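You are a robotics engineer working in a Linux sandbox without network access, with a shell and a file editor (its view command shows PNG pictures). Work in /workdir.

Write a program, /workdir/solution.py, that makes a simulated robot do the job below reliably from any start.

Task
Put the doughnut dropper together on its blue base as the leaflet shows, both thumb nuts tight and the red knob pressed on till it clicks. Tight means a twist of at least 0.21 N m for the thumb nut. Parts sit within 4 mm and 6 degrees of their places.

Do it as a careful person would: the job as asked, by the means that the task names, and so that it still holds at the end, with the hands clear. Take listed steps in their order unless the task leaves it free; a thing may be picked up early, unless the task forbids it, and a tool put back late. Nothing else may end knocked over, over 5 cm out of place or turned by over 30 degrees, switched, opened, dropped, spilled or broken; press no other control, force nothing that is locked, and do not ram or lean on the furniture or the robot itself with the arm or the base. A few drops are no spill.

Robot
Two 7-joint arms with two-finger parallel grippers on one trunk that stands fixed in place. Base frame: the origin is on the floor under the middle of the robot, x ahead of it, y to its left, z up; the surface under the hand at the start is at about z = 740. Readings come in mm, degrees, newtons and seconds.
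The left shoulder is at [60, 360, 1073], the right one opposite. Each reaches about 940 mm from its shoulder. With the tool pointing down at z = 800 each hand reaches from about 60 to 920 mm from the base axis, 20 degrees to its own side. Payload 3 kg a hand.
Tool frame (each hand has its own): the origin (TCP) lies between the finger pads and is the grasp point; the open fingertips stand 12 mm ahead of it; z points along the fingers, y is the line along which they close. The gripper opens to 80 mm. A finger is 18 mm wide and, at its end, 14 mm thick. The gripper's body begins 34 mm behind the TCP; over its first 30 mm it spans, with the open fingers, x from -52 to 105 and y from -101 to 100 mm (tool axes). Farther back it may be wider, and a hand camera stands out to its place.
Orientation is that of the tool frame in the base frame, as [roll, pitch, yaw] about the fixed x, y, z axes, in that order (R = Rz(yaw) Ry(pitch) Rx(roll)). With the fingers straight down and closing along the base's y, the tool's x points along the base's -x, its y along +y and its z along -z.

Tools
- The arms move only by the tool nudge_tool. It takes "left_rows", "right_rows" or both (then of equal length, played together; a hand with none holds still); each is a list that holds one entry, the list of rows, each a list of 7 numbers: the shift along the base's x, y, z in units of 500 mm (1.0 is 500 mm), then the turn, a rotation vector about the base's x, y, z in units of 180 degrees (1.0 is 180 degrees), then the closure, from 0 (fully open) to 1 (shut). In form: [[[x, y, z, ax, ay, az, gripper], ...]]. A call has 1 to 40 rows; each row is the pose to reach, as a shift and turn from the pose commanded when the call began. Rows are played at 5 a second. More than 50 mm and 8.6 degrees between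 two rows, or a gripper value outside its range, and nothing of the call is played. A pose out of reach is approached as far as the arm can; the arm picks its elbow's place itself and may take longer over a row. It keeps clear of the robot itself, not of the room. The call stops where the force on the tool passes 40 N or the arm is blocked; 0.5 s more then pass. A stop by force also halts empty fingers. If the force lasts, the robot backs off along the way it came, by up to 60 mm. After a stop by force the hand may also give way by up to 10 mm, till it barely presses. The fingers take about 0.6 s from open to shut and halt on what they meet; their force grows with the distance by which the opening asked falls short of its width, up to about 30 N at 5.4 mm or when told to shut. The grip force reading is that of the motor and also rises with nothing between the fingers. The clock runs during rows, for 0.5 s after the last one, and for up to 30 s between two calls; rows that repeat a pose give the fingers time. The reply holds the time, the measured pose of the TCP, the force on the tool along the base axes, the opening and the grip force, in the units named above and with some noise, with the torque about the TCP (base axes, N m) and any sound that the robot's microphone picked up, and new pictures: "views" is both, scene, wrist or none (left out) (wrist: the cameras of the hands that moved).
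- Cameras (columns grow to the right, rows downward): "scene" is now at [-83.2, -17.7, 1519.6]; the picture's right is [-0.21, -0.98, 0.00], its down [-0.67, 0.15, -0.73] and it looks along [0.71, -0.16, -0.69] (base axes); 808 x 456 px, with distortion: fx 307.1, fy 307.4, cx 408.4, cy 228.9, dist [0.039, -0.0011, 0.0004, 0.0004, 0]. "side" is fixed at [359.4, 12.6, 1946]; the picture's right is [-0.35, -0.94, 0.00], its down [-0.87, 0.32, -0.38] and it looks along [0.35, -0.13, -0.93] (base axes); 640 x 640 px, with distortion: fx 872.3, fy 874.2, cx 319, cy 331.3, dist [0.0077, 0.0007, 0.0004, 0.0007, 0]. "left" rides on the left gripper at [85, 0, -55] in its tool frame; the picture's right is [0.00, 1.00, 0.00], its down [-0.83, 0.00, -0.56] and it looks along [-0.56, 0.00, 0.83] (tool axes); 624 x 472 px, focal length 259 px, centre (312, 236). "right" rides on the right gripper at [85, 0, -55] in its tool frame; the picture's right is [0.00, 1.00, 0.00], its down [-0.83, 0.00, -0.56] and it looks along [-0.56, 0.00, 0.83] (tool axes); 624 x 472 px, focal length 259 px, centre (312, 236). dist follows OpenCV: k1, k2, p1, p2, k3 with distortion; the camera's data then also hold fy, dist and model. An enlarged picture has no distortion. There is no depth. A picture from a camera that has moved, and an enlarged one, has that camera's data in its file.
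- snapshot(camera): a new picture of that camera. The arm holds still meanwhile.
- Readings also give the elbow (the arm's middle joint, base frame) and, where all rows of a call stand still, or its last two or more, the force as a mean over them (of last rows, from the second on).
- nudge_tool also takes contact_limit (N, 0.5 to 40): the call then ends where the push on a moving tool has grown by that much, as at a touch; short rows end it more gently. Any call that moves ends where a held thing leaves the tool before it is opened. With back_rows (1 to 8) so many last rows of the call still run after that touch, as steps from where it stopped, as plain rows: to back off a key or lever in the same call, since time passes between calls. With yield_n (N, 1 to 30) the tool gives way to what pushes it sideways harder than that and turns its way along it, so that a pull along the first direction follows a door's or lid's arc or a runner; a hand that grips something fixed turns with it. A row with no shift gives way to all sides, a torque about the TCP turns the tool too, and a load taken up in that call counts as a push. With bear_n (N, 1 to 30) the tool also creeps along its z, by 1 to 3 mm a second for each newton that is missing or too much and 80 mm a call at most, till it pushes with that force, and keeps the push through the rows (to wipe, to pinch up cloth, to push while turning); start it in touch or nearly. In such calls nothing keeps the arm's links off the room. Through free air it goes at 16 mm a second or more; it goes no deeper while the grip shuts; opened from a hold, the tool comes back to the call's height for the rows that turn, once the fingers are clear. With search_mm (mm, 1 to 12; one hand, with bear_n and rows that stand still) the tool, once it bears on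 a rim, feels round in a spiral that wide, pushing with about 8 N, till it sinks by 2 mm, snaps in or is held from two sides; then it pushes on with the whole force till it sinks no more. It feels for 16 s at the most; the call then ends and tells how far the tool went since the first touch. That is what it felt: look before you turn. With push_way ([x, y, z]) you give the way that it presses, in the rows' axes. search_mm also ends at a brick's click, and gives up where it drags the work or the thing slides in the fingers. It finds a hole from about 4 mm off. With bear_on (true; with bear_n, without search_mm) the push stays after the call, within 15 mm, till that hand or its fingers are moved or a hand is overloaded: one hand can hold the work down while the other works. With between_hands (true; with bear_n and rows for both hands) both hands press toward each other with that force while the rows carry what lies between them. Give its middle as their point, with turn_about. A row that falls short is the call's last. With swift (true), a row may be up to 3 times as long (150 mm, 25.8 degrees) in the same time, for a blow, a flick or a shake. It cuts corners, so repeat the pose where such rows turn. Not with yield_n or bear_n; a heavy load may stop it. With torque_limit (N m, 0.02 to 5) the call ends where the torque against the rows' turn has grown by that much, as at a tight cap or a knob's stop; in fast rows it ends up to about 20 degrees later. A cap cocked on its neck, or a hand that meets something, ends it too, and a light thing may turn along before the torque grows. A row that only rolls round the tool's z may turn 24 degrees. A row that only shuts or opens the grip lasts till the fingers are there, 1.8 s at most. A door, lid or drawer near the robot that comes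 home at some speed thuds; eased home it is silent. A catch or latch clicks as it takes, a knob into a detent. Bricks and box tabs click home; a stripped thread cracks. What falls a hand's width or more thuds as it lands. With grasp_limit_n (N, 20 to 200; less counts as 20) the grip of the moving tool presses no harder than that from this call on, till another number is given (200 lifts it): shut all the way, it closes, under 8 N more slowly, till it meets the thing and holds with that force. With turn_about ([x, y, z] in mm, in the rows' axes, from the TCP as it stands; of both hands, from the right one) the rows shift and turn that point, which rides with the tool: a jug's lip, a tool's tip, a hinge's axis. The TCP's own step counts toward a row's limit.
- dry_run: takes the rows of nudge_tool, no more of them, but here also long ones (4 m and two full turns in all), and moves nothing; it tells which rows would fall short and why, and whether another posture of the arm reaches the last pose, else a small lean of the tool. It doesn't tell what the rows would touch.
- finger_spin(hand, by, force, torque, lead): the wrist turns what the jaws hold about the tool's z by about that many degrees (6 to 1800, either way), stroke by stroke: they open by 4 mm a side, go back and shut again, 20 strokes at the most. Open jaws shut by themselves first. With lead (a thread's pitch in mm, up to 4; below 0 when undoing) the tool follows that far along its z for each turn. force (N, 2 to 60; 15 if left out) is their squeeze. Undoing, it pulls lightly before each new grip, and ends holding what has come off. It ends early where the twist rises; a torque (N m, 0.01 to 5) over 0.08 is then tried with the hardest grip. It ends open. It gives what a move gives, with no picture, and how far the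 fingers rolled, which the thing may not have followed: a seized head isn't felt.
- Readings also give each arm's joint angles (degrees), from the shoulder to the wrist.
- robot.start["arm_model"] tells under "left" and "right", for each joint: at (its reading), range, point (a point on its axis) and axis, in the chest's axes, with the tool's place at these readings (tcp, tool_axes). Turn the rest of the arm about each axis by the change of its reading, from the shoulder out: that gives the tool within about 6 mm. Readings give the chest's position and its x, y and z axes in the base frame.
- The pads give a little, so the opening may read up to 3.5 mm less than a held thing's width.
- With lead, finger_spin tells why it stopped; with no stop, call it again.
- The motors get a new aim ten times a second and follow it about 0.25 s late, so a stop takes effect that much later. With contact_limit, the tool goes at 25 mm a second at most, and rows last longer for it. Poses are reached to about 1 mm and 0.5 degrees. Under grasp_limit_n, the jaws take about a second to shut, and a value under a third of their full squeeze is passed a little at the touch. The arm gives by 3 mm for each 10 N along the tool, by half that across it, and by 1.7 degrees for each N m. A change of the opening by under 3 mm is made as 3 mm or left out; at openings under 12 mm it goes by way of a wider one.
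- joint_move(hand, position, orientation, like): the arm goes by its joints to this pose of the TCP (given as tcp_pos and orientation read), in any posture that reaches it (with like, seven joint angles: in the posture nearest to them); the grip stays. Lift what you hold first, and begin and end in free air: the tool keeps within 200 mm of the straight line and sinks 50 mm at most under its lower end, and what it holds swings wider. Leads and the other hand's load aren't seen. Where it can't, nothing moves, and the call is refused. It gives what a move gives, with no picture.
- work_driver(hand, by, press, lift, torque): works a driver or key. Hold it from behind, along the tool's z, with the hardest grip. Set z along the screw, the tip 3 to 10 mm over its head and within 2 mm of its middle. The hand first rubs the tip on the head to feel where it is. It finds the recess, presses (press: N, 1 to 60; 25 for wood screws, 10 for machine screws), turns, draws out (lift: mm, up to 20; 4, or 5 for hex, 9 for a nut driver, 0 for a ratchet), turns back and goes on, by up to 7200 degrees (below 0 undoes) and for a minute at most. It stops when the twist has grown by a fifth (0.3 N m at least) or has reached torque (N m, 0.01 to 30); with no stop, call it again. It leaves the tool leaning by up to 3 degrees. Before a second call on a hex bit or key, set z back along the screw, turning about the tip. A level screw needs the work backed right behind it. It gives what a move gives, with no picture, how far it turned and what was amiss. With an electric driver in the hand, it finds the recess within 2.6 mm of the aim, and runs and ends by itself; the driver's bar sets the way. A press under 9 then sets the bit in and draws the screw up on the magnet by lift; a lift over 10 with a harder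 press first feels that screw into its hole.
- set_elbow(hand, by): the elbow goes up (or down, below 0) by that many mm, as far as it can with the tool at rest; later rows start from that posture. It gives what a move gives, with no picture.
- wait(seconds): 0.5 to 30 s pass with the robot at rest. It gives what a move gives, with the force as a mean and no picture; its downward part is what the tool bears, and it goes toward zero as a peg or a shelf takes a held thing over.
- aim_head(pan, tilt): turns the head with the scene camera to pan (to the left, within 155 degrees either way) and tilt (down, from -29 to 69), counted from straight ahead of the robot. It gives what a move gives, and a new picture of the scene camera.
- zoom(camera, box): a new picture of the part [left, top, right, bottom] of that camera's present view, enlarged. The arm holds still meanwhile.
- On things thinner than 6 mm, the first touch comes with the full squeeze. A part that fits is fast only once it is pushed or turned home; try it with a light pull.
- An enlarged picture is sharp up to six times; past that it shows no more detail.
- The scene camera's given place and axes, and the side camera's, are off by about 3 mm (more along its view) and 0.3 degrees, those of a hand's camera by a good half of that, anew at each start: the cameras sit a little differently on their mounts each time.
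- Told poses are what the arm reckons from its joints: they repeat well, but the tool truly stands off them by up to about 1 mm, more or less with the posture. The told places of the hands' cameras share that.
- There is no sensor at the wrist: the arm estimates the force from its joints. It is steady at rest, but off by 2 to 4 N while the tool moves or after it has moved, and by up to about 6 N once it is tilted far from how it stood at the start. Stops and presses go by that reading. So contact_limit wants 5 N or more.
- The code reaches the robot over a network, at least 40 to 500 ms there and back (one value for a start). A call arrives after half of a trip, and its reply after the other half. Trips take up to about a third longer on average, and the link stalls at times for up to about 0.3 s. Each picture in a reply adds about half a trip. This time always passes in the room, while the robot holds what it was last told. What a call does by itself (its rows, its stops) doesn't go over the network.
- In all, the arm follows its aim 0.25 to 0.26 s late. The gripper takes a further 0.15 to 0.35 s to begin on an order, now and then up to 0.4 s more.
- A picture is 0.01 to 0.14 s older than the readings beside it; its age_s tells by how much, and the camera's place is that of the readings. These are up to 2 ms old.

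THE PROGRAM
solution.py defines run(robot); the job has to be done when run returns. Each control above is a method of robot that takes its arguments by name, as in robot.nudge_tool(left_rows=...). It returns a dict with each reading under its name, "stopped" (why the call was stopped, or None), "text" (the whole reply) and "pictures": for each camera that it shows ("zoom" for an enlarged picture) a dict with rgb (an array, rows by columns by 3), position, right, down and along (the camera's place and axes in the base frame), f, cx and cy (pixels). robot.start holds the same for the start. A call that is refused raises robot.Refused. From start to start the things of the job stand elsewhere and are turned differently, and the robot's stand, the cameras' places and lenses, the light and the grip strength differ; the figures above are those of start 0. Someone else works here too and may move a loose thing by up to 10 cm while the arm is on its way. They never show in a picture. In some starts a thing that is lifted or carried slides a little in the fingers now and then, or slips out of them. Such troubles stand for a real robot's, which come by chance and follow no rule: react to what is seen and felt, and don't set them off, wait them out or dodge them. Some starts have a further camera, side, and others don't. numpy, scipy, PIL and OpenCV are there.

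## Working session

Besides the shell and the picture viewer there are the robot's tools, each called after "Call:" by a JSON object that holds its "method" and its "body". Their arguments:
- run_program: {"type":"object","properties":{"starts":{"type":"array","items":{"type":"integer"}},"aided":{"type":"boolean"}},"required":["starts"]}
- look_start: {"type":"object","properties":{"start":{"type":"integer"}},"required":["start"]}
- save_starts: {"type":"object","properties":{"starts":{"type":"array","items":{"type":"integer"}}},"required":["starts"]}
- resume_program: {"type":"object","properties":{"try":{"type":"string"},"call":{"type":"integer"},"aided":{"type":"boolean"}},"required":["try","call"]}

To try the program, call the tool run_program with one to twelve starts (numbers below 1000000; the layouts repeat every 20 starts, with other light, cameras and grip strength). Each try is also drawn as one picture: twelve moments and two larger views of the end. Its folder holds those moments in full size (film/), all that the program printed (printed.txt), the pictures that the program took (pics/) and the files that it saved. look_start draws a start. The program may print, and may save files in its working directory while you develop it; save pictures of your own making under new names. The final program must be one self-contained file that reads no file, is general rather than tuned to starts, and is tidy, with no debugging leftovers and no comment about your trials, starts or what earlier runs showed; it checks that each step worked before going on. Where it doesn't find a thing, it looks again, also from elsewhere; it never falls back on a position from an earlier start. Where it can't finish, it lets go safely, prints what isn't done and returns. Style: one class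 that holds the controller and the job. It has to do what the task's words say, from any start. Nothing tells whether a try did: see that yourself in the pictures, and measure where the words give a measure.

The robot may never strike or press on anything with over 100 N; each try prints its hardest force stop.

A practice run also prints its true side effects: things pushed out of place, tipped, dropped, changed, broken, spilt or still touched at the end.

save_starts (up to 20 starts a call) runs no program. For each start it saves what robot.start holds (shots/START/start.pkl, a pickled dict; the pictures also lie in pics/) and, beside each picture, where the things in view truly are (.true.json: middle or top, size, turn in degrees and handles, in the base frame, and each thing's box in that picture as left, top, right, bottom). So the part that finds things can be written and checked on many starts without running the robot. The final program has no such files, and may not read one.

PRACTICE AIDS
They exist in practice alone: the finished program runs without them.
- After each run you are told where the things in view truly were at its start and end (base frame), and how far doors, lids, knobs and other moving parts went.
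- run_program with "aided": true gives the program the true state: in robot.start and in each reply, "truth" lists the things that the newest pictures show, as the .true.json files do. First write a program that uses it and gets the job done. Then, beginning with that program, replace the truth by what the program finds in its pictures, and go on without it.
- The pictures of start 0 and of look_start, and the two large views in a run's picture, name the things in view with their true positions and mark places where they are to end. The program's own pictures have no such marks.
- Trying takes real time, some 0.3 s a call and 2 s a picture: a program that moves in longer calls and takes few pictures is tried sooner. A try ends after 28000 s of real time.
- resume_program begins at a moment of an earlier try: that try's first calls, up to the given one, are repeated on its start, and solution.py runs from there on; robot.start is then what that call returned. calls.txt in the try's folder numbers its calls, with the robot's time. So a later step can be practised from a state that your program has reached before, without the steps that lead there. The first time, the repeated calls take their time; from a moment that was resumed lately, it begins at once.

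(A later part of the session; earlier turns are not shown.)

```bash
cd /workdir; sed -n 1,480p src/e_job.py
```

```text
# ------------------------------------------------------------------------------------------ job

ATTEMPTS = 8
READY = 590, 90, 0    # high poses of a hand
PARKED = 380, 0, 90
SEEN = 0.45           # support from which a thing counts as seen
HOVER = 35            # height over its entry at which a part is lined up with its seat
LET_FALL = 20         # greatest height from which a part is let go over a free spot
STAGE_COST = 3        # how awkward it is to put a part down on the way; a tool that leans by 30 degrees counts 1
SEAT_WEIGHT = 1.5     # awkwardness counts so much more at a part's seat
TWISTS = [0.3] * 5 + [0.27] * 2 + [0.25] * 2   # N m asked of the wrist in turn; near 0.3 the pads begin to slip
PATCH = model(block((-130, 130), (-130, 130), (3, 4)), gap=20)   # what one look covers in a search


class Assembler:
    """Controls the robot and does the job. Whatever goes wrong in a task raises RuntimeError.

    Each part is either lost, loose at a known pose, held, or a rider of the base."""

    def __init__(self, robot):
        self.robot = robot
        self.readings = dict(robot.start)
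        self.cameras = dict(robot.start["pictures"])
        self.arms = {hand: arm_model(robot.start, hand) for hand in HANDS}
        self.mounts = {hand: CAMERA_MOUNT for hand in HANDS}
        self.closure = {hand: 0.0 for hand in HANDS}
        self.head_error = np.zeros(3)
        self.table = TABLE_HEIGHT
        self.board = thing(BOARD, None)
        self.base = thing(BASE, None)
        self.lost = [thing(step.shape, None) for step in LEAFLET]
        self.loose = []
        self.holders = []
        self.held = None
        self.failed_grips = []
        self.routes = {}
        self.clicked = False

    # ---- the robot

    def call(self, control, **arguments):
        try:
            reply = getattr(self.robot, control)(**arguments)
        except self.robot.Refused as refusal:
            raise RuntimeError(f"{control} was refused: {refusal}") from refusal
        self.readings.update(reply)
        self.clicked |= "snap" in reply["text"] or "click" in reply["text"]
        return reply

    def tool(self, hand):
        pose = shift(*self.readings[hand + "_tcp_pos"])
        pose[:3, :3] = Rotation.from_euler("xyz", self.readings[hand + "_orientation"], degrees=True).as_matrix()
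        return pose

    def opening(self, hand):
        return self.readings[hand + "_opening"]

    def holding(self, hand):
        return self.held is not None and self.held.hand == hand

    def move(self, hand, poses, pace=30, settle=2, **options):
        """Moves the tool through the poses, pace mm to a row. Tells whether a touch ended the move."""
        path = [self.tool(hand)]
        for goal in poses:
            start = path[-1]
            way, vector = goal[:3, 3] - start[:3, 3], turn_between(start, goal)
            count = int(max(length(way) / pace, length(vector) / 8)) + 1
            path += [shift(*way * k / count) @ turned(start, vector * k / count, start[:3, 3]) for k in range(1, count + 1)]
        path += path[-1:] * settle
        size = 20 if length(np.array([turn_between(path[0], pose) for pose in path])).max() > 80 else 40
        for first in range(0, len(path) - 1, size):
            origin = path[first]
            rows = [np.r_[(pose - origin)[:3, 3] / 500, turn_between(origin, pose) / 180, self.closure[hand]].tolist()
                    for pose in path[first + 1:first + 1 + size]]
            stopped = self.call("nudge_tool", **{hand + "_rows": [rows]}, **options)["stopped"]
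            if self.holding(hand) and (self.opening(hand) < 1 or "left the tool" in str(stopped)):
                part, self.held = moved(self.held.part, self.tool(hand) @ self.held.pose), None
                self.lose(part)
                raise RuntimeError("it slipped out of the fingers")
            if stopped and options:
                return True
            if stopped:
                raise RuntimeError(f"the arm was {stopped}")
        if not options and length((self.tool(hand) - path[-1])[:3, 3]) > 8:
            raise RuntimeError("the arm fell short")
        return False

    def set_fingers(self, hand, opening):
        self.closure[hand] = 1 - min(opening, 80) / 80
        self.move(hand, [])

    def go_exactly(self, hand, goal):
        for _ in range(3):
            self.move(hand, [goal], pace=12)
            if length((self.tool(hand) - goal)[:2, 3]) < 0.35:
                break

    def feel(self, hand, goal, near, limit=7):
        """Goes gently toward the goal, and tells whether it came that near. An earlier touch is tried again."""
        for attempt in range(4):
            before = self.tool(hand)
            touched = self.move(hand, [goal], pace=5, settle=0, contact_limit=limit)
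            if not touched or length((self.tool(hand) - goal)[:3, 3]) < near:
                return True
            if attempt and length((self.tool(hand) - before)[:3, 3]) < 1:
                break
        return False

    def picture(self, camera, points):
        """A view from a camera, enlarged to the part that shows the points."""
        told = self.cameras[camera]
        size = np.array(told["rgb"].shape[1::-1])
        pose = camera_pose(told) if camera == "scene" else self.tool(camera) @ self.mounts[camera]
        whole = Record(camera=pose, f=told["f"], centre=np.array([told["cx"], told["cy"]]))
        pixels = np.clip(project(whole, points), 0, size)
        half = size / 2 * np.clip((np.ptp(pixels, axis=0) / size).max(), 1 / 6, 1)
        middle = np.clip((pixels.min(0) + pixels.max(0)) / 2, half, size - half)
        box = np.round(np.r_[middle - half, middle + half]).astype(int).tolist()
        zoom = self.call("zoom", camera=camera, box=box)["pictures"]["zoom"]
        if camera == "scene":
            return make_view(zoom, shift(*-self.head_error) @ camera_pose(zoom))
        enlarged = np.eye(4)
        enlarged[:3, :3] = camera_pose(zoom)[:3, :3] @ CAMERA_MOUNT[:3, :3].T
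        enlarged[:3, 3] = self.tool(camera)[:3, 3]
        blockers = [thing(fingers(self.opening(camera)), self.tool(camera))]
        if self.holding(camera):
            blockers.append(thing(self.held.part.shape, self.tool(camera) @ self.held.pose))
        return make_view(zoom, enlarged @ self.mounts[camera], blockers)

    def picture_of(self, camera, item, margin):
        points = np.vstack([carry(piece.pose, piece.shape.dots) for piece in pieces([item])])
        return self.picture(camera, (points[::4, None] + margin * np.r_[np.eye(3), -np.eye(3)]).reshape(-1, 3))

    def calibrate(self, hand):
        """Finds how the camera sits on the hand, from where it sees the finger pads."""
        self.set_fingers(hand, 80)
        pads = thing(pad_edges(self.opening(hand)), self.tool(hand))
        dots = pads.shape.dots
        views = [self.picture(hand, carry(pads.pose, box_around(dots[dots[:, 1] * side > 0], 8))) for side in (-1, 1)]
        for view in views:
            view.blockers = []
        axes, eye = pads.pose[:3, :3], views[0].camera[:3, 3]
        poses = track(pads, views, [], lattice(*[spread(5.6, 0.7)] * 3) @ axes.T, 0.7)
        pose, support = best_fit(pads, poses, views, [], [1.5] * 3 + [0.12] * 3, reach=1, axes=axes, pivot=eye)
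        if support < SEEN:
            raise RuntimeError(f"the {hand} camera doesn't show its finger pads clearly")
        self.mounts[hand] = np.linalg.inv(pose) @ pads.pose @ self.mounts[hand]

    # ---- getting about

    def scene(self, *but):
        """The things whose places are known."""
        return [item for item in without([self.base, *self.loose, *self.holders], *but) if item.pose is not None]

    def terrain(self, *but):
        return height_map(self.scene(*but), self.board if self.board.pose is not None else None, self.table)

    def zone(self):
        """The hands keep to the space over the board and before the shoulders; walls may stand beyond."""
        points = np.vstack([arm.points[0] + [[-400, -130, 0], [800, 130, 0]] for arm in self.arms.values()])
        if self.board.pose is not None:
            points[:, 0] = np.minimum(points[:, 0], 0)
            points = np.vstack([points, box_around(carry(self.board.pose, BOARD.skin), 38)])
        return points[:, :2].min(0), points[:, :2].max(0)

    def overreach(self, points, margin=0):
        """The level shifts that bring each set of points into the zone."""
        low, high = self.zone()
        return (np.maximum(low + margin - points[..., :2].min(-2), 0)
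                + np.minimum(high - margin - points[..., :2].max(-2), 0))

    def bulk(self, hand):
        """Points on all that moves with the tool."""
        widest = max(self.opening(hand), 80 * (1 - self.closure[hand]))
        load = [carry(self.held.pose, self.held.part.shape.dots)] if self.holding(hand) else []
        return np.vstack([BODY.skin, fingers(widest).skin, *load])

    def headroom(self, hand, poses, terrain):
        """How far the tool must rise from each pose to be well clear of everything."""
        return np.maximum(lift_needed(terrain, carry(poses, self.bulk(hand)), 12) + 15, 0)

    def allowed(self, hand, poses):
        """The poses, drawn into the zone and into reach."""
        poses = poses.copy()
        poses[:, :2, 3] += self.overreach(carry(poses, self.bulk(hand)))
        return within_reach(self.arms[hand], poses)

    def travel(self, hand, goal):
        """Takes the tool to the goal: straight up, over whatever is in the way, and straight down."""
        arm, terrain = self.arms[hand], self.terrain()
        ends = np.array([self.tool(hand), goal])
        joints = posture(arm, ends).joints
        count = int(max(length((ends[1] - ends[0])[:3, 3]) / 28, abs(joints[1] - joints[0]).max() / 7)) + 2
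        path = forward(arm, np.linspace(*joints, count))[0]
        path[[0, -1]] = ends
        path[:, :3, 3] = np.linspace(*ends[:, :3, 3], count)
        for _ in range(3):
            heights = path[:, 2, 3] + self.headroom(hand, path, terrain)
            heights[1:-1] = np.max([heights[:-2], heights[1:-1], heights[2:]], 0)
            path[:, 2, 3] = np.minimum(np.maximum.accumulate(heights), np.maximum.accumulate(heights[::-1])[::-1])
            path = self.allowed(hand, path)
        corners = [pose for pose in (path[0],) if pose[2, 3] > ends[0, 2, 3] + 5] * 2
        self.move(hand, [*corners, *path[1:], *[path[-1], goal] * bool(length((path[-1] - goal)[:3, 3]) > 0.1)])

    def high_pose(self, hand, ahead, inward, yaw):
        """A pose high over the table, ahead and inward of the shoulder, with the camera turned outward by yaw."""
        x, y, _ = self.arms[hand].points[0]
        return shift(x + ahead, y - inward * np.sign(y), self.table + 400) @ turn(z=-yaw * np.sign(y)) @ DOWN

    def swing(self, hand, goal, swivel):
        """Goes by the joints to a high pose, since rows would leave the elbow's place to chance."""
        if not self.is_parked(hand):
            self.travel(hand, self.high_pose(hand, *READY))
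        stopped = self.call("joint_move", hand=hand, position=goal[:3, 3].tolist(),
                            orientation=Rotation.from_matrix(goal[:3, :3]).as_euler("xyz", degrees=True).tolist(),
                            like=posture(self.arms[hand], goal[None], swivel).joints[0].tolist())["stopped"]
        if stopped:
            raise RuntimeError(f"the arm was {stopped}")

    def is_parked(self, hand):
        return length((self.tool(hand) - self.high_pose(hand, *PARKED))[:3, 3]) < 30

    def park(self, hand):
        """Takes a hand out of the way and out of the head's view of the board."""
        if not self.is_parked(hand):
            self.swing(hand, self.high_pose(hand, *PARKED), 0)

    def use(self, hand):
        """Makes room for a hand to work, and turns its elbow in."""
        self.park(*without(HANDS, hand))
        if self.readings[hand + "_joint angles"][2] > SWIVEL / 3:
            self.swing(hand, self.high_pose(hand, *READY), SWIVEL)

    def stand_over(self, hand, grip, distance=65):
        """Brings the open hand to where its camera has a good view of what it would grip at that tool pose."""
        self.use(hand)
        self.closure[hand] = 0.0
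        pose = grip @ shift(z=-distance)
        pose[2, 3] += self.headroom(hand, pose, self.terrain())
        self.travel(hand, self.allowed(hand, pose[None])[0])

    def stand_to_see(self, item, hands, distance, earlier=()):
        """Brings one of the hands to a clear view of a thing, unlike the earlier views. Tells which, if any."""
        target, terrain = middle_of(item), self.terrain()
        points = carry(item.pose, item.shape.dots[:60])
        turns = [turn(z=yaw) @ turn(y=lean) @ DOWN for yaw in range(0, 360, 30) for lean in (20, 0, -20)]
        aim = shift(*-carry(CAMERA_MOUNT, UP * distance))
        poses = np.array([shift(*target) @ pose @ aim for pose in turns])
        best = Record(cost=np.inf, hand=None)
        for hand in hands:
            lifts = self.headroom(hand, poses, terrain)
            trials = raised(poses, lifts)
            arm = posture(self.arms[hand], trials)
            eyes = carry(trials, CAMERA_MOUNT[:3, 3])
            costs = arm.strain + lifts / 100 + tilt(trials @ DOWN) / 100 + 0.3 * (hand != hands[0])
            costs += length(self.overreach(carry(trials, BODY.skin))) + length(self.overreach(arm.line, 60))
            for view in earlier:
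                costs += 3 * np.maximum(1 - length(eyes - view.camera[:3, 3]) / (0.8 * distance), 0)
            for index in np.flatnonzero((arm.short < 1) & (costs < 5)):
                cost = costs[index] + 4 * hidden(points, eyes[index], self.scene(item)).mean()
                if cost < best.cost:
                    best = Record(cost=cost, hand=hand, pose=trials[index])
        if best.hand:
            self.use(best.hand)
            self.closure[best.hand] = 0.0
            self.travel(best.hand, best.pose)
        return best.hand

    def views_of(self, item, distance, margin):
        """Views of a thing from two sides, as far as the hands can get them."""
        views, hands = [], HANDS
        for _ in range(2):
            hand = self.stand_to_see(item, hands, distance, views)
            if hand:
                views.append(self.picture_of(hand, item, margin))
                hands = [hand]
        return views

    # ---- finding things

    def note(self, part, pose):
        part.pose = pose
        self.lost, self.loose = without(self.lost, part), without(self.loose, part) + [part]

    def lose(self, part):
        """Counts a part as lost; it keeps its last pose as a hint."""
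        self.lost, self.loose = without(self.lost, part) + [part], without(self.loose, part)

    def floor(self, places):
        """The places, each at the height of the table, the board or the base's plate under it."""
        places = np.c_[places[:, :2], np.full(len(places), float(self.table))]
        for item, half, top in ((self.board, (160, 360), 0), (self.base, (55, 105), PLATE_TOP)):
            inside = (abs(carry(np.linalg.inv(item.pose), places)[:, :2]) < half).all(1)
            places[inside, 2] = item.pose[2, 3] + top
        return places

    def fallen(self, part, pose):
        """Where a part comes to when it falls straight down from a pose."""
        return shift(z=min(lift_needed(self.terrain(part), carry(pose, part.shape.dots), 1), 0)) @ pose

    def refind(self, item, view, span, rise=1.0):
        """The pose of a thing that has slid by up to span mm, or None if it isn't to be seen there."""
        step, others = max(1.0, 1.5 * pixel_size(view, middle_of(item))), self.scene(item)
        spin = 0 if item.shape.is_round and tilt(item.pose) < 5 else 6
        shifts = lattice(spread(span, step), spread(span, step), [0])
        poses = track(item, [view], others, shifts, step, spread(spin, 2)[:, None] * UP)
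        pose, support = best_fit(item, poses[:2], [view], others, [5, 5, rise, 0, 0, spin], reach=1.5 * step)
        return pose if support > SEEN else None

    def measure(self, item, views, span, step, turns, freedom):
        """The pose of a thing that lies within span mm and one of the turns, or None if the views don't show it.

        Of poses that fit alike, the one that accounts for more edges wins: a nut's hub tells which way up it is."""
        if not views:
            return None
        others = self.scene(item)
        poses = track(item, views, [], lattice(*[spread(span, step)] * 3), step, turns)
        overturned = [pose for pose in poses[6:] if pose[:3, 2] @ poses[0][:3, 2] < -0.9]
        fits = [fit(moved(item, pose), views, others, freedom, reach=1.5 * step) for pose in poses[:6] + overturned[:3]]
        pose = ranked((support ** 2 * sum(len(outline(moved(item, pose), view, count=4000)[0]) for view in views), pose)
                      for pose, support in fits)[0]
        pose = fit(moved(item, pose), views, others, freedom)[0]
        supports = [fit(moved(item, pose), [view], others, [0.7] * 3 + [0] * 3)[1] for view in views]
        return pose if np.mean(supports) > 1.15 * SEEN else None

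    def find_base(self):
        """Finds the base from the head, which turns to other sides if it must. Returns the view that shows it."""
        places = lattice(np.arange(350, 1050, 5.0), np.arange(-650, 650, 5.0), [self.table + BOARD_THICKNESS])
        pan, slope = self.readings["head pan, tilt"]
        for aim in (None, (0, 45), (pan - 35, slope), (pan + 35, slope)):
            if aim:
                self.cameras["scene"] = self.call("aim_head", pan=aim[0], tilt=aim[1])["pictures"]["scene"]
            view = self.picture("scene", box_around(places, 0))
            poses = search(self.base, view, places, 5, resting_poses(BASE, [0]))
            pose, support = best_fit(self.base, poses[:4], [view], [], [5, 5, 1, 0, 0, 4], reach=5)
            if support > SEEN:
                self.base.pose = pose
                return view
        raise RuntimeError("the blue base is nowhere to be seen")

    def measure_base(self):
        """Measures the base, height and all, with a hand."""
        views = self.views_of(self.base, 230, 30)
        pose = self.measure(self.base, views, 25, 2.5, spread(3, 1.5)[:, None] * UP, [5, 5, 5, 0, 0, 3])
        if pose is None:
            raise RuntimeError("the hand doesn't see the base where the head did")
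        self.base.pose = pose

    def board_view(self):
        for hand in HANDS:
            self.park(hand)
        return self.picture("scene", box_around(carry(self.board.pose, BOARD.skin), 50))

    def sighting(self, part, view, places, tilts):
        """The likeliest pose of a part that rests at one of the places, and its support.

        places(step) gives them at a spacing."""
        step = float(np.clip(part.shape.radius / 12, 3, 5))
        places, poses = places(step), resting_poses(part.shape, tilts)
        if part.shape is BRIDGE:
            poses += [shift(z=REST_HEIGHT) @ pose for pose in poses]
        poses = search(part, view, places[in_picture(view, places)], step, poses)
        spin = 0 if part.shape.is_round and not any(tilts) else 4
        return best_fit(part, poses[:6], [view], self.scene(), [5, 5, 1, 0, 0, spin], reach=3)

    def find_kit(self):
        """Finds the base, the board and the parts that stand on it, and sets the head's view right by the base."""
        for hand in HANDS:
            self.park(hand)
        view = self.find_base()
        places = self.base.pose[:3, 3] + lattice(spread(200, 7), spread(250, 7), [0])
        poses = search(self.board, view, places, 7, [turn(z=angle) for angle in spread(45, 1.5)])
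        pose, support = best_fit(self.board, poses[:3], [view], [self.base], [5, 5, 1, 0, 0, 4], reach=8)
        if support < SEEN:
            raise RuntimeError("the board can't be made out")
        self.board.pose = pose
        view = explain(self.board_view(), [self.board, *self.scene()], self.scene())
        for part in sorted(self.lost, key=lambda part: -part.shape.radius):
            pose, support = self.sighting(part, view, self.places_on_board, [0])
            if support > SEEN:
                self.note(part, pose)
                holders = [thing(part.shape.holder, pose)] if part.shape.holder else []
                self.holders += holders
                view = explain(view, [part, *holders], self.scene())
        seen = self.base.pose
        self.measure_base()
        error = (seen - self.base.pose)[:3, 3]
        for item in [self.board, *self.scene(self.base)]:
            item.pose = shift(*-error) @ item.pose
        self.head_error += error
        self.board.pose[2, 3] = self.base.pose[2, 3]
        self.table = self.base.pose[2, 3] - BOARD_THICKNESS

    def places_on_board(self, step):
        return self.floor(carry(self.board.pose, lattice(spread(180, step), spread(380, step), [0])))

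    def places_around(self, spot, step):
        """Places near a spot: on the floor, and again on top of whatever stands there."""
        places = self.floor(spot + lattice(spread(170, step), spread(170, step), [0]))
        rises = lift_needed(self.terrain(), places[:, None], 2)
        return np.vstack([places, (places + rises[:, None] * UP)[rises > 8]])

    def leads(self, part):
        """Poses near which a lost part may be: under its last place, and wherever something like it is seen."""
        spots = list(carry(self.board.pose, lattice([-140, 140], [-320, 0, 320], [0])))
        if part.pose is not None:
            last = middle_of(part)
            spots = sorted([self.floor(last[None])[0], *spots], key=lambda spot: length((spot - last)[:2]))
            step = LEAFLET[len(self.base.riders)]
            in_line = step.shape is part.shape and length((self.seat_pose(step)[:3, 3] - last)[:2]) < 15
            yield from [self.seat_pose(step)] * int(in_line) + [self.fallen(part, part.pose)]
        for spot, by_hand in [(spot, way) for group in (spots[:1], spots[1:]) for way in (0, 1) for spot in group]:
            patch = thing(PATCH, shift(*spot))
            for hand in () if by_hand else HANDS:
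                self.park(hand)
            camera = self.stand_to_see(patch, HANDS, 340) if by_hand else "scene"
            if camera:
                view = explain(self.picture_of(camera, patch, 40 + part.shape.radius), [self.board, *self.scene()], self.scene())
                pose, support = self.sighting(part, view, partial(self.places_around, spot), part.shape.tilts)
                if support > SEEN / 2:
                    yield pose

    def inspect(self, part, lead):
        """Looks closely whether a part lies near a pose, however it is turned, and notes where. Tells whether it does."""
        shape, hint = part.shape, part.pose
        self.note(part, lead)
        others = self.scene(part)
        views = [explain(view, [self.board, *others], others) for view in self.views_of(part, 150 + shape.radius, 30)]
        step = float(np.clip(shape.radius / 12, 2, 5))
        angle = np.degrees(2.2 * step / shape.radius)
        if shape.is_round:
            turns = lattice(spread(180, angle), spread(180, angle), [0])
            turns = turns[length(turns) < (95 if shape.reversible else 181)]
        else:
            turns = lattice(*[spread(32, angle)] * 3)
        pose = self.measure(part, views, 20 + step, step, turns @ lead[:3, :3].T, [5, 5, 5, 8, 8, 8])
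        part.pose = hint if pose is None else pose
        if pose is None:
            self.lose(part)
        return pose is not None

    def survey(self):
        """Looks over the board, and searches for whatever isn't where it was."""
        view = self.board_view()
        if self.refind(self.base, view, 4) is None:
            self.find_base()
            self.measure_base()
        for part in self.loose:
            if self.refind(part, view, 5) is None:
                self.lose(part)
        self.find_lost()

    def find_lost(self):
        for part in self.lost:
            if not any(self.inspect(part, lead) for lead in self.leads(part)):
                print(f"The {part.shape.name} is nowhere to be seen.")

    def follow_base(self, hand):
        """Measures the base and what is built on it again, from where the hand is."""
        self.base.pose[2, 3] = self.board.pose[2, 3]
        pose = self.refind(self.base, self.picture_of(hand, self.base, 15), 10, rise=0.3)
        if pose is None:
            raise RuntimeError("the base isn't where it was")
        self.base.pose = pose

    def refit(self, hand, part, others, play):
        """The pose of a part on the base that may be off by play mm along each axis, or None if it isn't seen there."""
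        view = self.picture_of(hand, part, 12)
        shifts = lattice(*[spread(span, 1) for span in play])
        poses = track(part, [view], others, shifts, 1, spread(0 if part.shape.is_round else 24, 2)[:, None] * UP)
        pose, support = best_fit(part, poses[:3], [view], others, [*np.divide(play, 3), 1, 1, 2])
        return pose if support > SEEN else None

    def follow_rider(self, hand, rider, play=(5, 5, 0.9)):
        """Measures a mounted part again; tells whether it is seen."""
        others = [thing(BASE, self.base.pose, without(self.base.riders, rider)), *self.scene(self.base)]
        pose = self.refit(hand, moved(rider, self.base.pose @ rider.pose), others, play)
        if pose is not None:
```

```bash
cd /workdir; sed -n 480,945p src/e_job.py
```

```text
        if pose is not None:
            rider.pose = np.linalg.inv(self.base.pose) @ pose
        return pose is not None

    def follow_held(self):
        """Looks how the part now sits between the fingers, and tells by how many degrees it has turned there."""
        hand, part = self.held.hand, self.held.part
        tool = self.tool(hand)
        part.pose = tool @ self.held.pose
        axes, pivot, fits = tool[:3, :3], tool[:3, 3], []
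        for swing, step, margin in ((16, 1, 12), (100, 2, 2 * part.shape.radius)):
            view = self.picture_of(hand, part, margin)
            del view.blockers[1:]
            shifts = lattice(spread(10 * step, step), spread(2, step), spread(10 * step, step)) @ axes.T
            turns = [turn_between(np.eye(4), turn(*pitch * axes[:, 1]) @ turn(*spin * part.pose[:3, 2]))
                     for pitch in spread(swing, 2 * step) for spin in spread(0 if part.shape.is_round else 24, 3 * step)]
            poses = track(part, [view], self.scene(), shifts, step, turns, pivot)
            fits.append(best_fit(part, poses[:4], [view], self.scene(), [3, 0.7, 3, 2, 4, 2],
                                 reach=2.5 * step, axes=axes, pivot=pivot))
            if fits[0][1] > 1.35 * SEEN:
                break
        pose, support = max(fits, key=lambda result: result[1])
        if support < SEEN:
            raise RuntimeError("it can't be made out between the fingers")
        self.held.pose = np.linalg.inv(tool) @ pose
        return length(turn_between(part.pose, pose))

    # ---- choosing grips

    def ways(self, shape, pose, terrain, grips, rise=45, slack=0):
        """For each hand (rows) and grip, the least awkward way of holding a part at a pose, with room to rise from there.

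        The part may be turned by its symmetries, and held up to slack mm higher. Gives costs, lifts and the part's poses."""
        size = len(HANDS), len(grips)
        best = Record(costs=np.full(size, np.inf), lifts=np.zeros(size), poses=np.zeros((*size, 4, 4)))
        level = pose[:3, :3].T @ UP
        if shape.is_round and abs(level[2]) < 0.999:
            pose = pose @ turn(z=np.degrees(np.arctan2(level[1], level[0])))
        parts = pose @ shape.symmetries
        tools = parts @ np.array([grip.pose for grip in grips])[:, None]
        which, spin = np.nonzero((tilt(tools @ DOWN) < 76) & (lift_needed(terrain, carry(tools, BODY_CORNERS), 0) < slack))
        if not len(which):
            return best
        tools, tips = tools[which, spin], np.array([fingers(grip.opening).skin for grip in grips])[which]
        body, tips = (np.stack([carry(tools, points), carry(tools @ BACK, points)]) for points in (BODY.skin, tips))
        roomy, tight, bare = (np.maximum(lift_needed(terrain, body, wide) + wide - 2, lift_needed(terrain, tips, narrow) + gap).max(0)
                              for wide, narrow, gap in ((12, 6, 0.5), (5, 2, 0.5), (3, 0, -1.2)))
        lifts = np.where(tight < slack, np.maximum(tight, 0), 0)
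        own = height_map([thing(shape, pose)], None, 0)
        free = (bare <= lifts) & (lift_needed(own, body[1], 2) < 0) & (lift_needed(own, tips[1], 2) < 0)
        free &= (self.overreach(body) == 0).all((0, 2))
        costs = (tilt(tools @ DOWN) / 30) ** 2 + 0.7 * (roomy > lifts) + 4 * (tight > lifts) + (lifts > 0) * (1.5 + lifts / 12)
        for failed in self.failed_grips:
            costs += 4 * (length((tools - failed)[:, :3, 3]) < 20) * (tilt(np.linalg.inv(failed) @ tools) < 18) * (tools[:, :3, 0] @ failed[:3, 0] > 0.9)
        tools, which, spin, lifts, costs = (values[free] for values in (tools, which, spin, lifts, costs))
        for row, hand in enumerate(HANDS if free.any() else ()):
            low, high = (posture(self.arms[hand], raised(tools, heights)) for heights in (lifts, np.maximum(lifts, rise)))
            totals = costs + np.maximum(low.strain, high.strain)
            totals[(np.maximum(low.short, high.short) > 1) | (lift_needed(terrain, low.line, 55) > -55)
                   | (length(self.overreach(low.line, 55)) > 0)] = np.inf
            for k in np.argsort(-totals):
                best.costs[row, which[k]], best.lifts[row, which[k]] = totals[k], lifts[k]
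                best.poses[row, which[k]] = raised(parts[spin[k]], lifts[k])
        return best

    def seat_pose(self, step):
        pose = self.base.pose @ shift(0, step.y, step.height)
        if step.host:
            host = self.rider(step.host)
            pose[:2, 3] = carry(self.base.pose @ host.pose, UP * host.shape.skin[:, 2].max())[:2]
        return pose

    def sits(self, part, step):
        """Whether a part's pose is that of its seat."""
        seats = self.seat_pose(step) @ part.shape.symmetries
        gap = middle_of(part) - carry(seats[0], part.shape.middle)
        axes = [2] if part.shape.is_round else [1, 2]
        agreement = (seats[:, :3, axes] * part.pose[:3, axes]).sum(1).min(1).max()
        return length(gap[:2]) < 3.3 and abs(gap[2]) < 3.5 and agreement > np.cos(np.radians(3.5))

    def rider(self, shape):
        return next(rider for rider in self.base.riders if rider.shape is shape)

    def free_spots(self, part, count):
        """Roomy places on the board, or on the table just before it, that are near to both arms."""
        bare = height_map([], self.board, self.table)[0]
        taken = cv2.dilate((self.terrain(part)[0] > bare).astype(np.uint8), np.ones((5, 5), np.uint8))
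        room = cv2.distanceTransform(1 - taken, cv2.DIST_L2, 3)
        width = part.shape.radius
        local = np.vstack([lattice(spread(150 - width, 15), spread(330 - width, 15), [0]),
                           lattice([-200 - width], spread(300, 15), [0])])
        places = carry(self.board.pose, local)
        far = np.max([length((places - arm.points[0])[:, :2]) for arm in self.arms.values()], 0)
        merit = np.minimum(room[map_cells(places)], width + 110) - 0.4 * np.maximum(far - 700, 0) - 25 * (local[:, 0] < -160)
        merit[room[map_cells(places)] < width + 20] = -np.inf
        spots = []
        while len(spots) < count and merit.max() > -np.inf:
            spots.append(places[merit.argmax()])
            merit[length(places - spots[-1]) < 90] = -np.inf
        return self.floor(np.array(spots).reshape(-1, 3))

    def ways_into(self, step, terrain, grips):
        return self.ways(step.shape, self.seat_pose(step), terrain, grips, step.entry - step.height + HOVER, step.slack)

    def stages(self, part, step):
        """Ways for a part to rest on free spots, the best first, each with the cost of going on from there to its seat."""
        shape, terrain = part.shape, self.terrain(part)
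        rests = resting_poses(shape, [angle for angle in shape.tilts if angle < 100 or not step], 0.8 * max(shape.radius, 30))
        poses = [shift(*spot) @ rest for spot in self.free_spots(part, 3) for rest in rests]
        values = np.array([tilt(pose) / 30 for pose in poses])
        if step and poses:
            ways = [self.ways(shape, pose, terrain, shape.grips, slack=LET_FALL) for pose in poses]
            puts = np.array([way.costs for way in ways])
            takes = np.where([way.lifts > 0 for way in ways], np.inf, puts + [grip.cost for grip in shape.grips])
            onward = SEAT_WEIGHT * self.ways_into(step, terrain, shape.grips).costs
            for _ in range(3):
                values = (takes + onward).min((1, 2)) + STAGE_COST
                onward = np.minimum(onward, (puts + values[:, None, None]).min(0))
        return [(values[k], poses[k]) for k in np.argsort(values)]

    def plan(self, part, step):
        """Chooses the hand and the grip that bring a part to its seat, or else to a better place to take it from.

        A part that is held keeps its hand and grip. Without a step it is only to be put down."""
        shape, terrain = part.shape, self.terrain(part)
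        if self.held:
            grips = [Record(pose=np.linalg.inv(self.held.pose), opening=self.held.opening)]
            takes = np.array([[0 if self.holding(hand) else np.inf] for hand in HANDS])
            starts = np.tile(part.pose, (len(HANDS), 1, 1, 1))
        else:
            ways = self.ways(shape, part.pose, terrain, shape.grips)
            usable = np.flatnonzero(ways.costs.min(0) < np.inf)
            if not len(usable):
                raise RuntimeError("no hand can get at it")
            grips, starts = [shape.grips[k] for k in usable], ways.poses[:, usable]
            takes = ways.costs[:, usable] + [grip.cost for grip in grips]

        def choice(ways, weight, value, final):
            totals = takes + weight * ways.costs + value
            index = np.unravel_index(totals.argmin(), totals.shape)
            return Record(cost=totals[index], hand=HANDS[index[0]], grip=grips[index[1]],
                          start=starts[index], end=ways.poses[index], lift=ways.lifts[index], final=final)

        best = choice(self.ways_into(step, terrain, grips), SEAT_WEIGHT, 0, True) if step else Record(cost=np.inf)
        if best.cost > takes.min() + 2 * STAGE_COST:
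            key = id(part), id(step)
            self.routes[key] = self.routes.get(key) or self.stages(part, step)
            for value, pose in self.routes[key]:
                if takes.min() + value < best.cost:
                    option = choice(self.ways(shape, pose, terrain, grips, slack=LET_FALL), 1, value, False)
                    best = min(best, option, key=lambda entry: entry.cost)
        if best.cost == np.inf:
            raise RuntimeError("no hand can bring it on from where it is")
        return best

    # ---- handling

    def take(self, part, step):
        """Looks at a part from close by and picks it up."""
        plan = self.plan(part, step)
        for _ in range(3):
            hand = plan.hand
            self.stand_over(hand, plan.start @ plan.grip.pose)
            pose = self.refind(part, self.picture_of(hand, part, 22), 16)
            if pose is None:
                self.lose(part)
                raise RuntimeError("it isn't where it was")
            part.pose = pose
            plan = self.plan(part, step)
            if plan.hand == hand:
                break
        hand, grip = plan.hand, plan.grip
        self.use(hand)
        try:
            self.reach_for(hand, plan.start @ grip.pose, grip.opening)
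            self.set_fingers(hand, 0)
            if not -4.5 < self.opening(hand) - grip.width < 2.5 or self.opening(hand) < 1:
                self.let_go(hand, grip.opening)
                raise RuntimeError("the fingers didn't close on it as they should")
        except RuntimeError:
            self.failed_grips.append(plan.start @ grip.pose)
            self.lose(part)
            raise
        inside = np.linalg.inv(self.tool(hand)) @ plan.start
        inside[1, 3] = np.linalg.inv(grip.pose)[1, 3]
        self.held = Record(hand=hand, part=part, pose=inside, opening=grip.opening)
        self.loose, self.clicked = without(self.loose, part), False
        for _ in range(5):
            self.move(hand, [shift(z=45) @ self.tool(hand)], pace=15, settle=0)
            if self.follow_held() < 8:
                break

    def reach_for(self, hand, goal, opening):
        """Brings the open fingers gently around what they are to grip."""
        self.closure[hand] = 1 - opening / 80
        near = goal @ BACK
        self.travel(hand, shift(z=self.headroom(hand, near, self.terrain())) @ near)
        if not (self.feel(hand, near, 2) and self.feel(hand, goal, 2.5)):
            self.move(hand, [self.tool(hand) @ BACK], pace=12)
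            raise RuntimeError("something is in the hand's way")

    def let_go(self, hand, opening):
        """Opens the fingers and draws them back; what they held lies loose from then on."""
        if self.holding(hand):
            self.note(self.held.part, self.tool(hand) @ self.held.pose)
            self.held = None
        self.set_fingers(hand, opening)
        self.move(hand, [self.tool(hand) @ BACK], pace=12, settle=0)

    def tool_for(self, pose):
        """The tool's pose that puts the held part at a pose."""
        return pose @ np.linalg.inv(self.held.pose)

    def bring(self, step):
        """Carries the held part to over its next place, and plans anew if it turns in the fingers on the way.

        To a seat it goes low over the free ground before the base, not high over the other parts."""
        for _ in range(4):
            plan = self.plan(self.held.part, step)
            hand, goal = plan.hand, self.tool_for(shift(z=25) @ plan.end)
            if plan.final:
                goal = self.tool_for(raised(plan.end, step.entry + HOVER - step.height - plan.lift))
            if plan.final and length((goal - self.tool(hand))[:2, 3]) > 100:
                before = shift(*-self.base.pose[:3, 0] * (85 + step.shape.skin[:, 0].max()) - 300 * UP) @ goal
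                self.travel(hand, self.allowed(hand, raised(before, self.headroom(hand, before, self.terrain()) + 20)[None])[0])
            self.travel(hand, goal)
            if self.follow_held() < 8:
                return plan
        raise RuntimeError("it keeps turning in the fingers")

    def set_down(self, pose):
        """Lowers the held part onto a free spot, and looks how it has come to rest."""
        hand, part = self.held.hand, self.held.part
        self.feel(hand, self.tool_for(shift(z=-2) @ pose), 5, limit=6)
        self.let_go(hand, self.held.opening)
        if not self.inspect(part, self.fallen(part, pose)):
            raise RuntimeError("it didn't stay where it was put")

    def line_up(self, step):
        """Measures the held part and its seat from close by."""
        hand = self.held.hand
        if step.shape is BRIDGE:
            over = self.tool(hand)
            self.move(hand, [over @ shift(y=45)], pace=15)
            self.follow_base(hand)
            self.move(hand, [over], pace=15)
        else:
            self.follow_base(hand)
        if step.host is PLUNGER:
            self.follow_rider(hand, self.rider(PLUNGER))
        if step.y or step.host is PLUNGER:
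            mouth = carry(self.seat_pose(step), UP * (step.entry - step.height))
            view = self.picture(hand, box_around(mouth[None], 14))
            self.base.pose = fit(self.base, [view], self.scene(self.base), [0.7, 0.7, 0.2, 0, 0, 0], reach=1, pivot=mouth)[0]
        self.follow_held()

    def insert(self, step, plan):
        """Lowers the held part into its seat and looks how it sits."""
        hand, part = self.held.hand, self.held.part
        spin = np.linalg.inv(raised(self.seat_pose(step), plan.lift)) @ plan.end

        def tool_at(height, x=0.0, y=0.0):
            return self.tool_for(shift(x, y, height - step.height) @ self.seat_pose(step) @ spin)

        for aside in 1.2 * np.array([(0, 0), (0, 0), (1, 0), (-1, 0), (0, 1), (0, -1)]):
            self.line_up(step)
            self.go_exactly(hand, tool_at(step.entry + 4, *aside))
            depth = step.height + (plan.lift or -3)
            if self.feel(hand, tool_at(depth, *aside), 8 if step.shape is KNOB else 5.5):
                break
            self.move(hand, [shift(z=(tool_at(step.entry + HOVER) - self.tool(hand))[2, 3]) @ self.tool(hand)], pace=15)
        else:
            if step.host and step.host is self.base.riders[-1].shape:
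                host = self.base.riders.pop()
                self.note(host, self.base.pose @ host.pose)
            raise RuntimeError("it doesn't go into its place")
        self.let_go(hand, min(self.held.opening, self.opening(hand) + 14))
        part.pose = self.seat_pose(step) @ spin
        self.stand_over(hand, self.tool(hand), 45)
        pose = self.refit(hand, part, self.scene(part), (3, 3, 3))
        if pose is None or not self.sits(moved(part, pose), step):
            self.lose(part)
            raise RuntimeError("it doesn't seem to sit right")
        part.pose = pose

    def approach(self, rider, grip, play=(5, 5, 0.9)):
        """Measures a mounted part from over a grip on it. Returns the hand, and the tool's pose for that grip."""
        def upright():
            return self.base.pose @ shift(*rider.pose[:3, 3])

        ways = self.ways(rider.shape, upright(), self.terrain(), [grip])
        if ways.costs.min() == np.inf:
            raise RuntimeError("no hand can get at it")
        row = ways.costs.argmin()
        hand, grip_pose = HANDS[row], np.linalg.inv(upright()) @ ways.poses[row, 0] @ grip.pose
        self.stand_over(hand, upright() @ grip_pose)
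        self.follow_base(hand)
        if not self.follow_rider(hand, rider, play):
            raise RuntimeError("it isn't to be seen in its place")
        return hand, upright() @ grip_pose

    # ---- the job

    def prepare(self):
        for hand in HANDS:
            self.calibrate(hand)
        self.find_kit()
        self.find_lost()

    def build(self, count):
        """Mounts parts in the leaflet's order till there are so many on the base."""
        for step in LEAFLET[len(self.base.riders):count]:
            self.mount(step)

    def can_grip(self, part, *removed):
        return self.ways(part.shape, part.pose, self.terrain(part, *removed), part.shape.grips).costs.min() < np.inf

    def make_way(self, part):
        """Moves away a loose part that keeps the hands from this one."""
        others = sorted(without(self.loose, part), key=lambda other: length(middle_of(other) - middle_of(part)) - other.shape.radius)
        for count, other in enumerate(others[:4], 1):
            if self.can_grip(part, *others[:count]):
                self.take(other, None)
                self.set_down(self.bring(None).end)
                self.routes.clear()
                return
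        raise RuntimeError("no hand can get at it")

    def mount(self, step):
        """Brings a part to its seat, by way of other places if need be, and makes it a rider of the base."""
        self.routes.clear()
        parts = sorted((part for part in self.loose if part.shape is step.shape),
                       key=lambda part: length(middle_of(part) - self.seat_pose(step)[:3, 3]))
        if not parts:
            raise RuntimeError("it hasn't been found")
        for _ in range(8):
            part = next((part for part in parts if self.sits(part, step) or self.can_grip(part)), None)
            if part is None:
                self.make_way(parts[0])
            elif self.sits(part, step):
                self.loose = without(self.loose, part)
                self.base.riders.append(moved(part, np.linalg.inv(self.base.pose) @ part.pose))
                return
            else:
                self.take(part, step)
                plan = self.bring(step)
                if plan.final:
                    self.insert(step, plan)
                else:
                    self.set_down(plan.end)
        raise RuntimeError("it can't be brought to its place")

    def spin(self, hand, **arguments):
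        """Turns a nut on. Tells how far the fingers rolled, and whether the twist rose to what was asked."""
        reply = self.call("finger_spin", hand=hand, lead=THREAD_PITCH, **arguments)
        return abs(float(re.search(r"rolled: *(-?[\d.]+)", reply["text"])[1])), "rose to the torque" in str(reply["stopped"])

    def tighten(self, step):
        """Runs the last nut down onto the bridge, then turns on with the hardest grip till it has resisted three times."""
        nut, resisted = self.base.riders[-1], 0
        for _ in range(6):
            nut.pose = shift(0, step.y, nut.pose[2, 3])
            hand, goal = self.approach(nut, NUT_TURNING, (0.9, 0.9, 4))
            self.reach_for(hand, goal, NUT_TURNING.opening)
            to_go = 360 * (nut.pose[2, 3] - NUT_SEATED) / THREAD_PITCH
            if to_go > 270:
                nut.pose[2, 3] -= THREAD_PITCH * self.spin(hand, by=min(to_go, 1800), torque=TWISTS[-1])[0] / 360
            for twist in TWISTS if to_go <= 270 else ():
                if resisted < 3:
                    resisted += self.spin(hand, by=150, force=60, torque=twist)[1]
            self.let_go(hand, NUT_TURNING.opening)
            if resisted == 3:
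                return
        raise RuntimeError("it doesn't get tight")

    def press(self):
        """Presses on the knob with the shut fingertips, harder each time, till it clicks."""
        if self.clicked:
            return
        hand, goal = self.approach(self.rider(KNOB), KNOB_PRESSING)
        self.reach_for(hand, goal, 0)
        for limit in (16, 22, 28, 34):
            if not self.clicked:
                self.move(hand, [shift(z=-35) @ goal], pace=2, settle=0, contact_limit=limit)
                self.move(hand, [goal], pace=5, settle=0)
        if not self.clicked:
            raise RuntimeError("it didn't click")

    def straighten(self):
        """The plunger has play in the hopper: brings it over the base's middle by its knob."""
        knob, grip = self.rider(KNOB), KNOB_TAKING
        for _ in range(4):
            knob.pose[2, 3] = LEAFLET[-1].height
            hand, goal = self.approach(knob, grip)
            if length(knob.pose[:2, 3]) < 1.8:
                return
            self.reach_for(hand, goal, grip.opening)
            self.set_fingers(hand, 0)
            lean = self.base.pose[:3, :2] @ knob.pose[:2, 3]
            self.move(hand, [shift(*-lean) @ self.tool(hand)], pace=1, contact_limit=12)
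            knob.pose[:2, 3] = 0
            self.let_go(hand, grip.opening)
        raise RuntimeError("it still leans")

    def tasks(self):
        yield "find the parts", self.prepare
        for count, step in enumerate(LEAFLET, 1):
            yield f"fit the {step.shape.name}", partial(self.build, count)
            if step.shape is NUT:
                yield "tighten the thumb nut", partial(self.tighten, step)
        yield "press the knob home", self.press
        yield "set the plunger straight", self.straighten
        yield "clear the hands", self.free_hands

    def free_hands(self):
        """Puts down what is held, and takes both hands up and away."""
        for hand in HANDS:
            if not self.is_parked(hand):
                if not self.holding(hand) and self.opening(hand) > 1:
                    self.set_fingers(hand, self.opening(hand) + 14)
                rise = np.clip(self.headroom(hand, self.tool(hand), self.terrain()), 0, 150) + 30
                self.move(hand, within_reach(self.arms[hand], shift(z=rise) @ self.tool(hand)[None]), pace=15)
        if self.held:
            hand, part = self.held.hand, self.held.part
            part.pose = self.tool(hand) @ self.held.pose
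            try:
                spot = self.plan(part, None).end
                self.travel(hand, self.tool_for(shift(z=25) @ spot))
            except RuntimeError:
                if not self.held:
                    raise
                spot = self.fallen(part, self.tool(hand) @ self.held.pose)
            self.set_down(spot)
        for hand in HANDS:
            self.park(hand)

    def persist(self, name, task):
        """Does a task; after a trouble it frees the hands, looks at everything anew and begins again."""
        for attempt in range(ATTEMPTS):
            try:
                if attempt:
                    self.free_hands()
                if attempt and task != self.prepare:
                    self.survey()
                task()
                return True
            except RuntimeError as trouble:
                print(f"Trouble in the task to {name}: {trouble}.")
        return False

    def run(self):
        tasks = list(self.tasks())
        while tasks and self.persist(*tasks[0]):
            del tasks[0]
        if tasks:
            with suppress(RuntimeError):
                self.free_hands()
        print("Not done: " + ", ".join(name for name, _ in tasks) if tasks else "The dropper is put together.")


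def run(robot):
    Assembler(robot).run()
```

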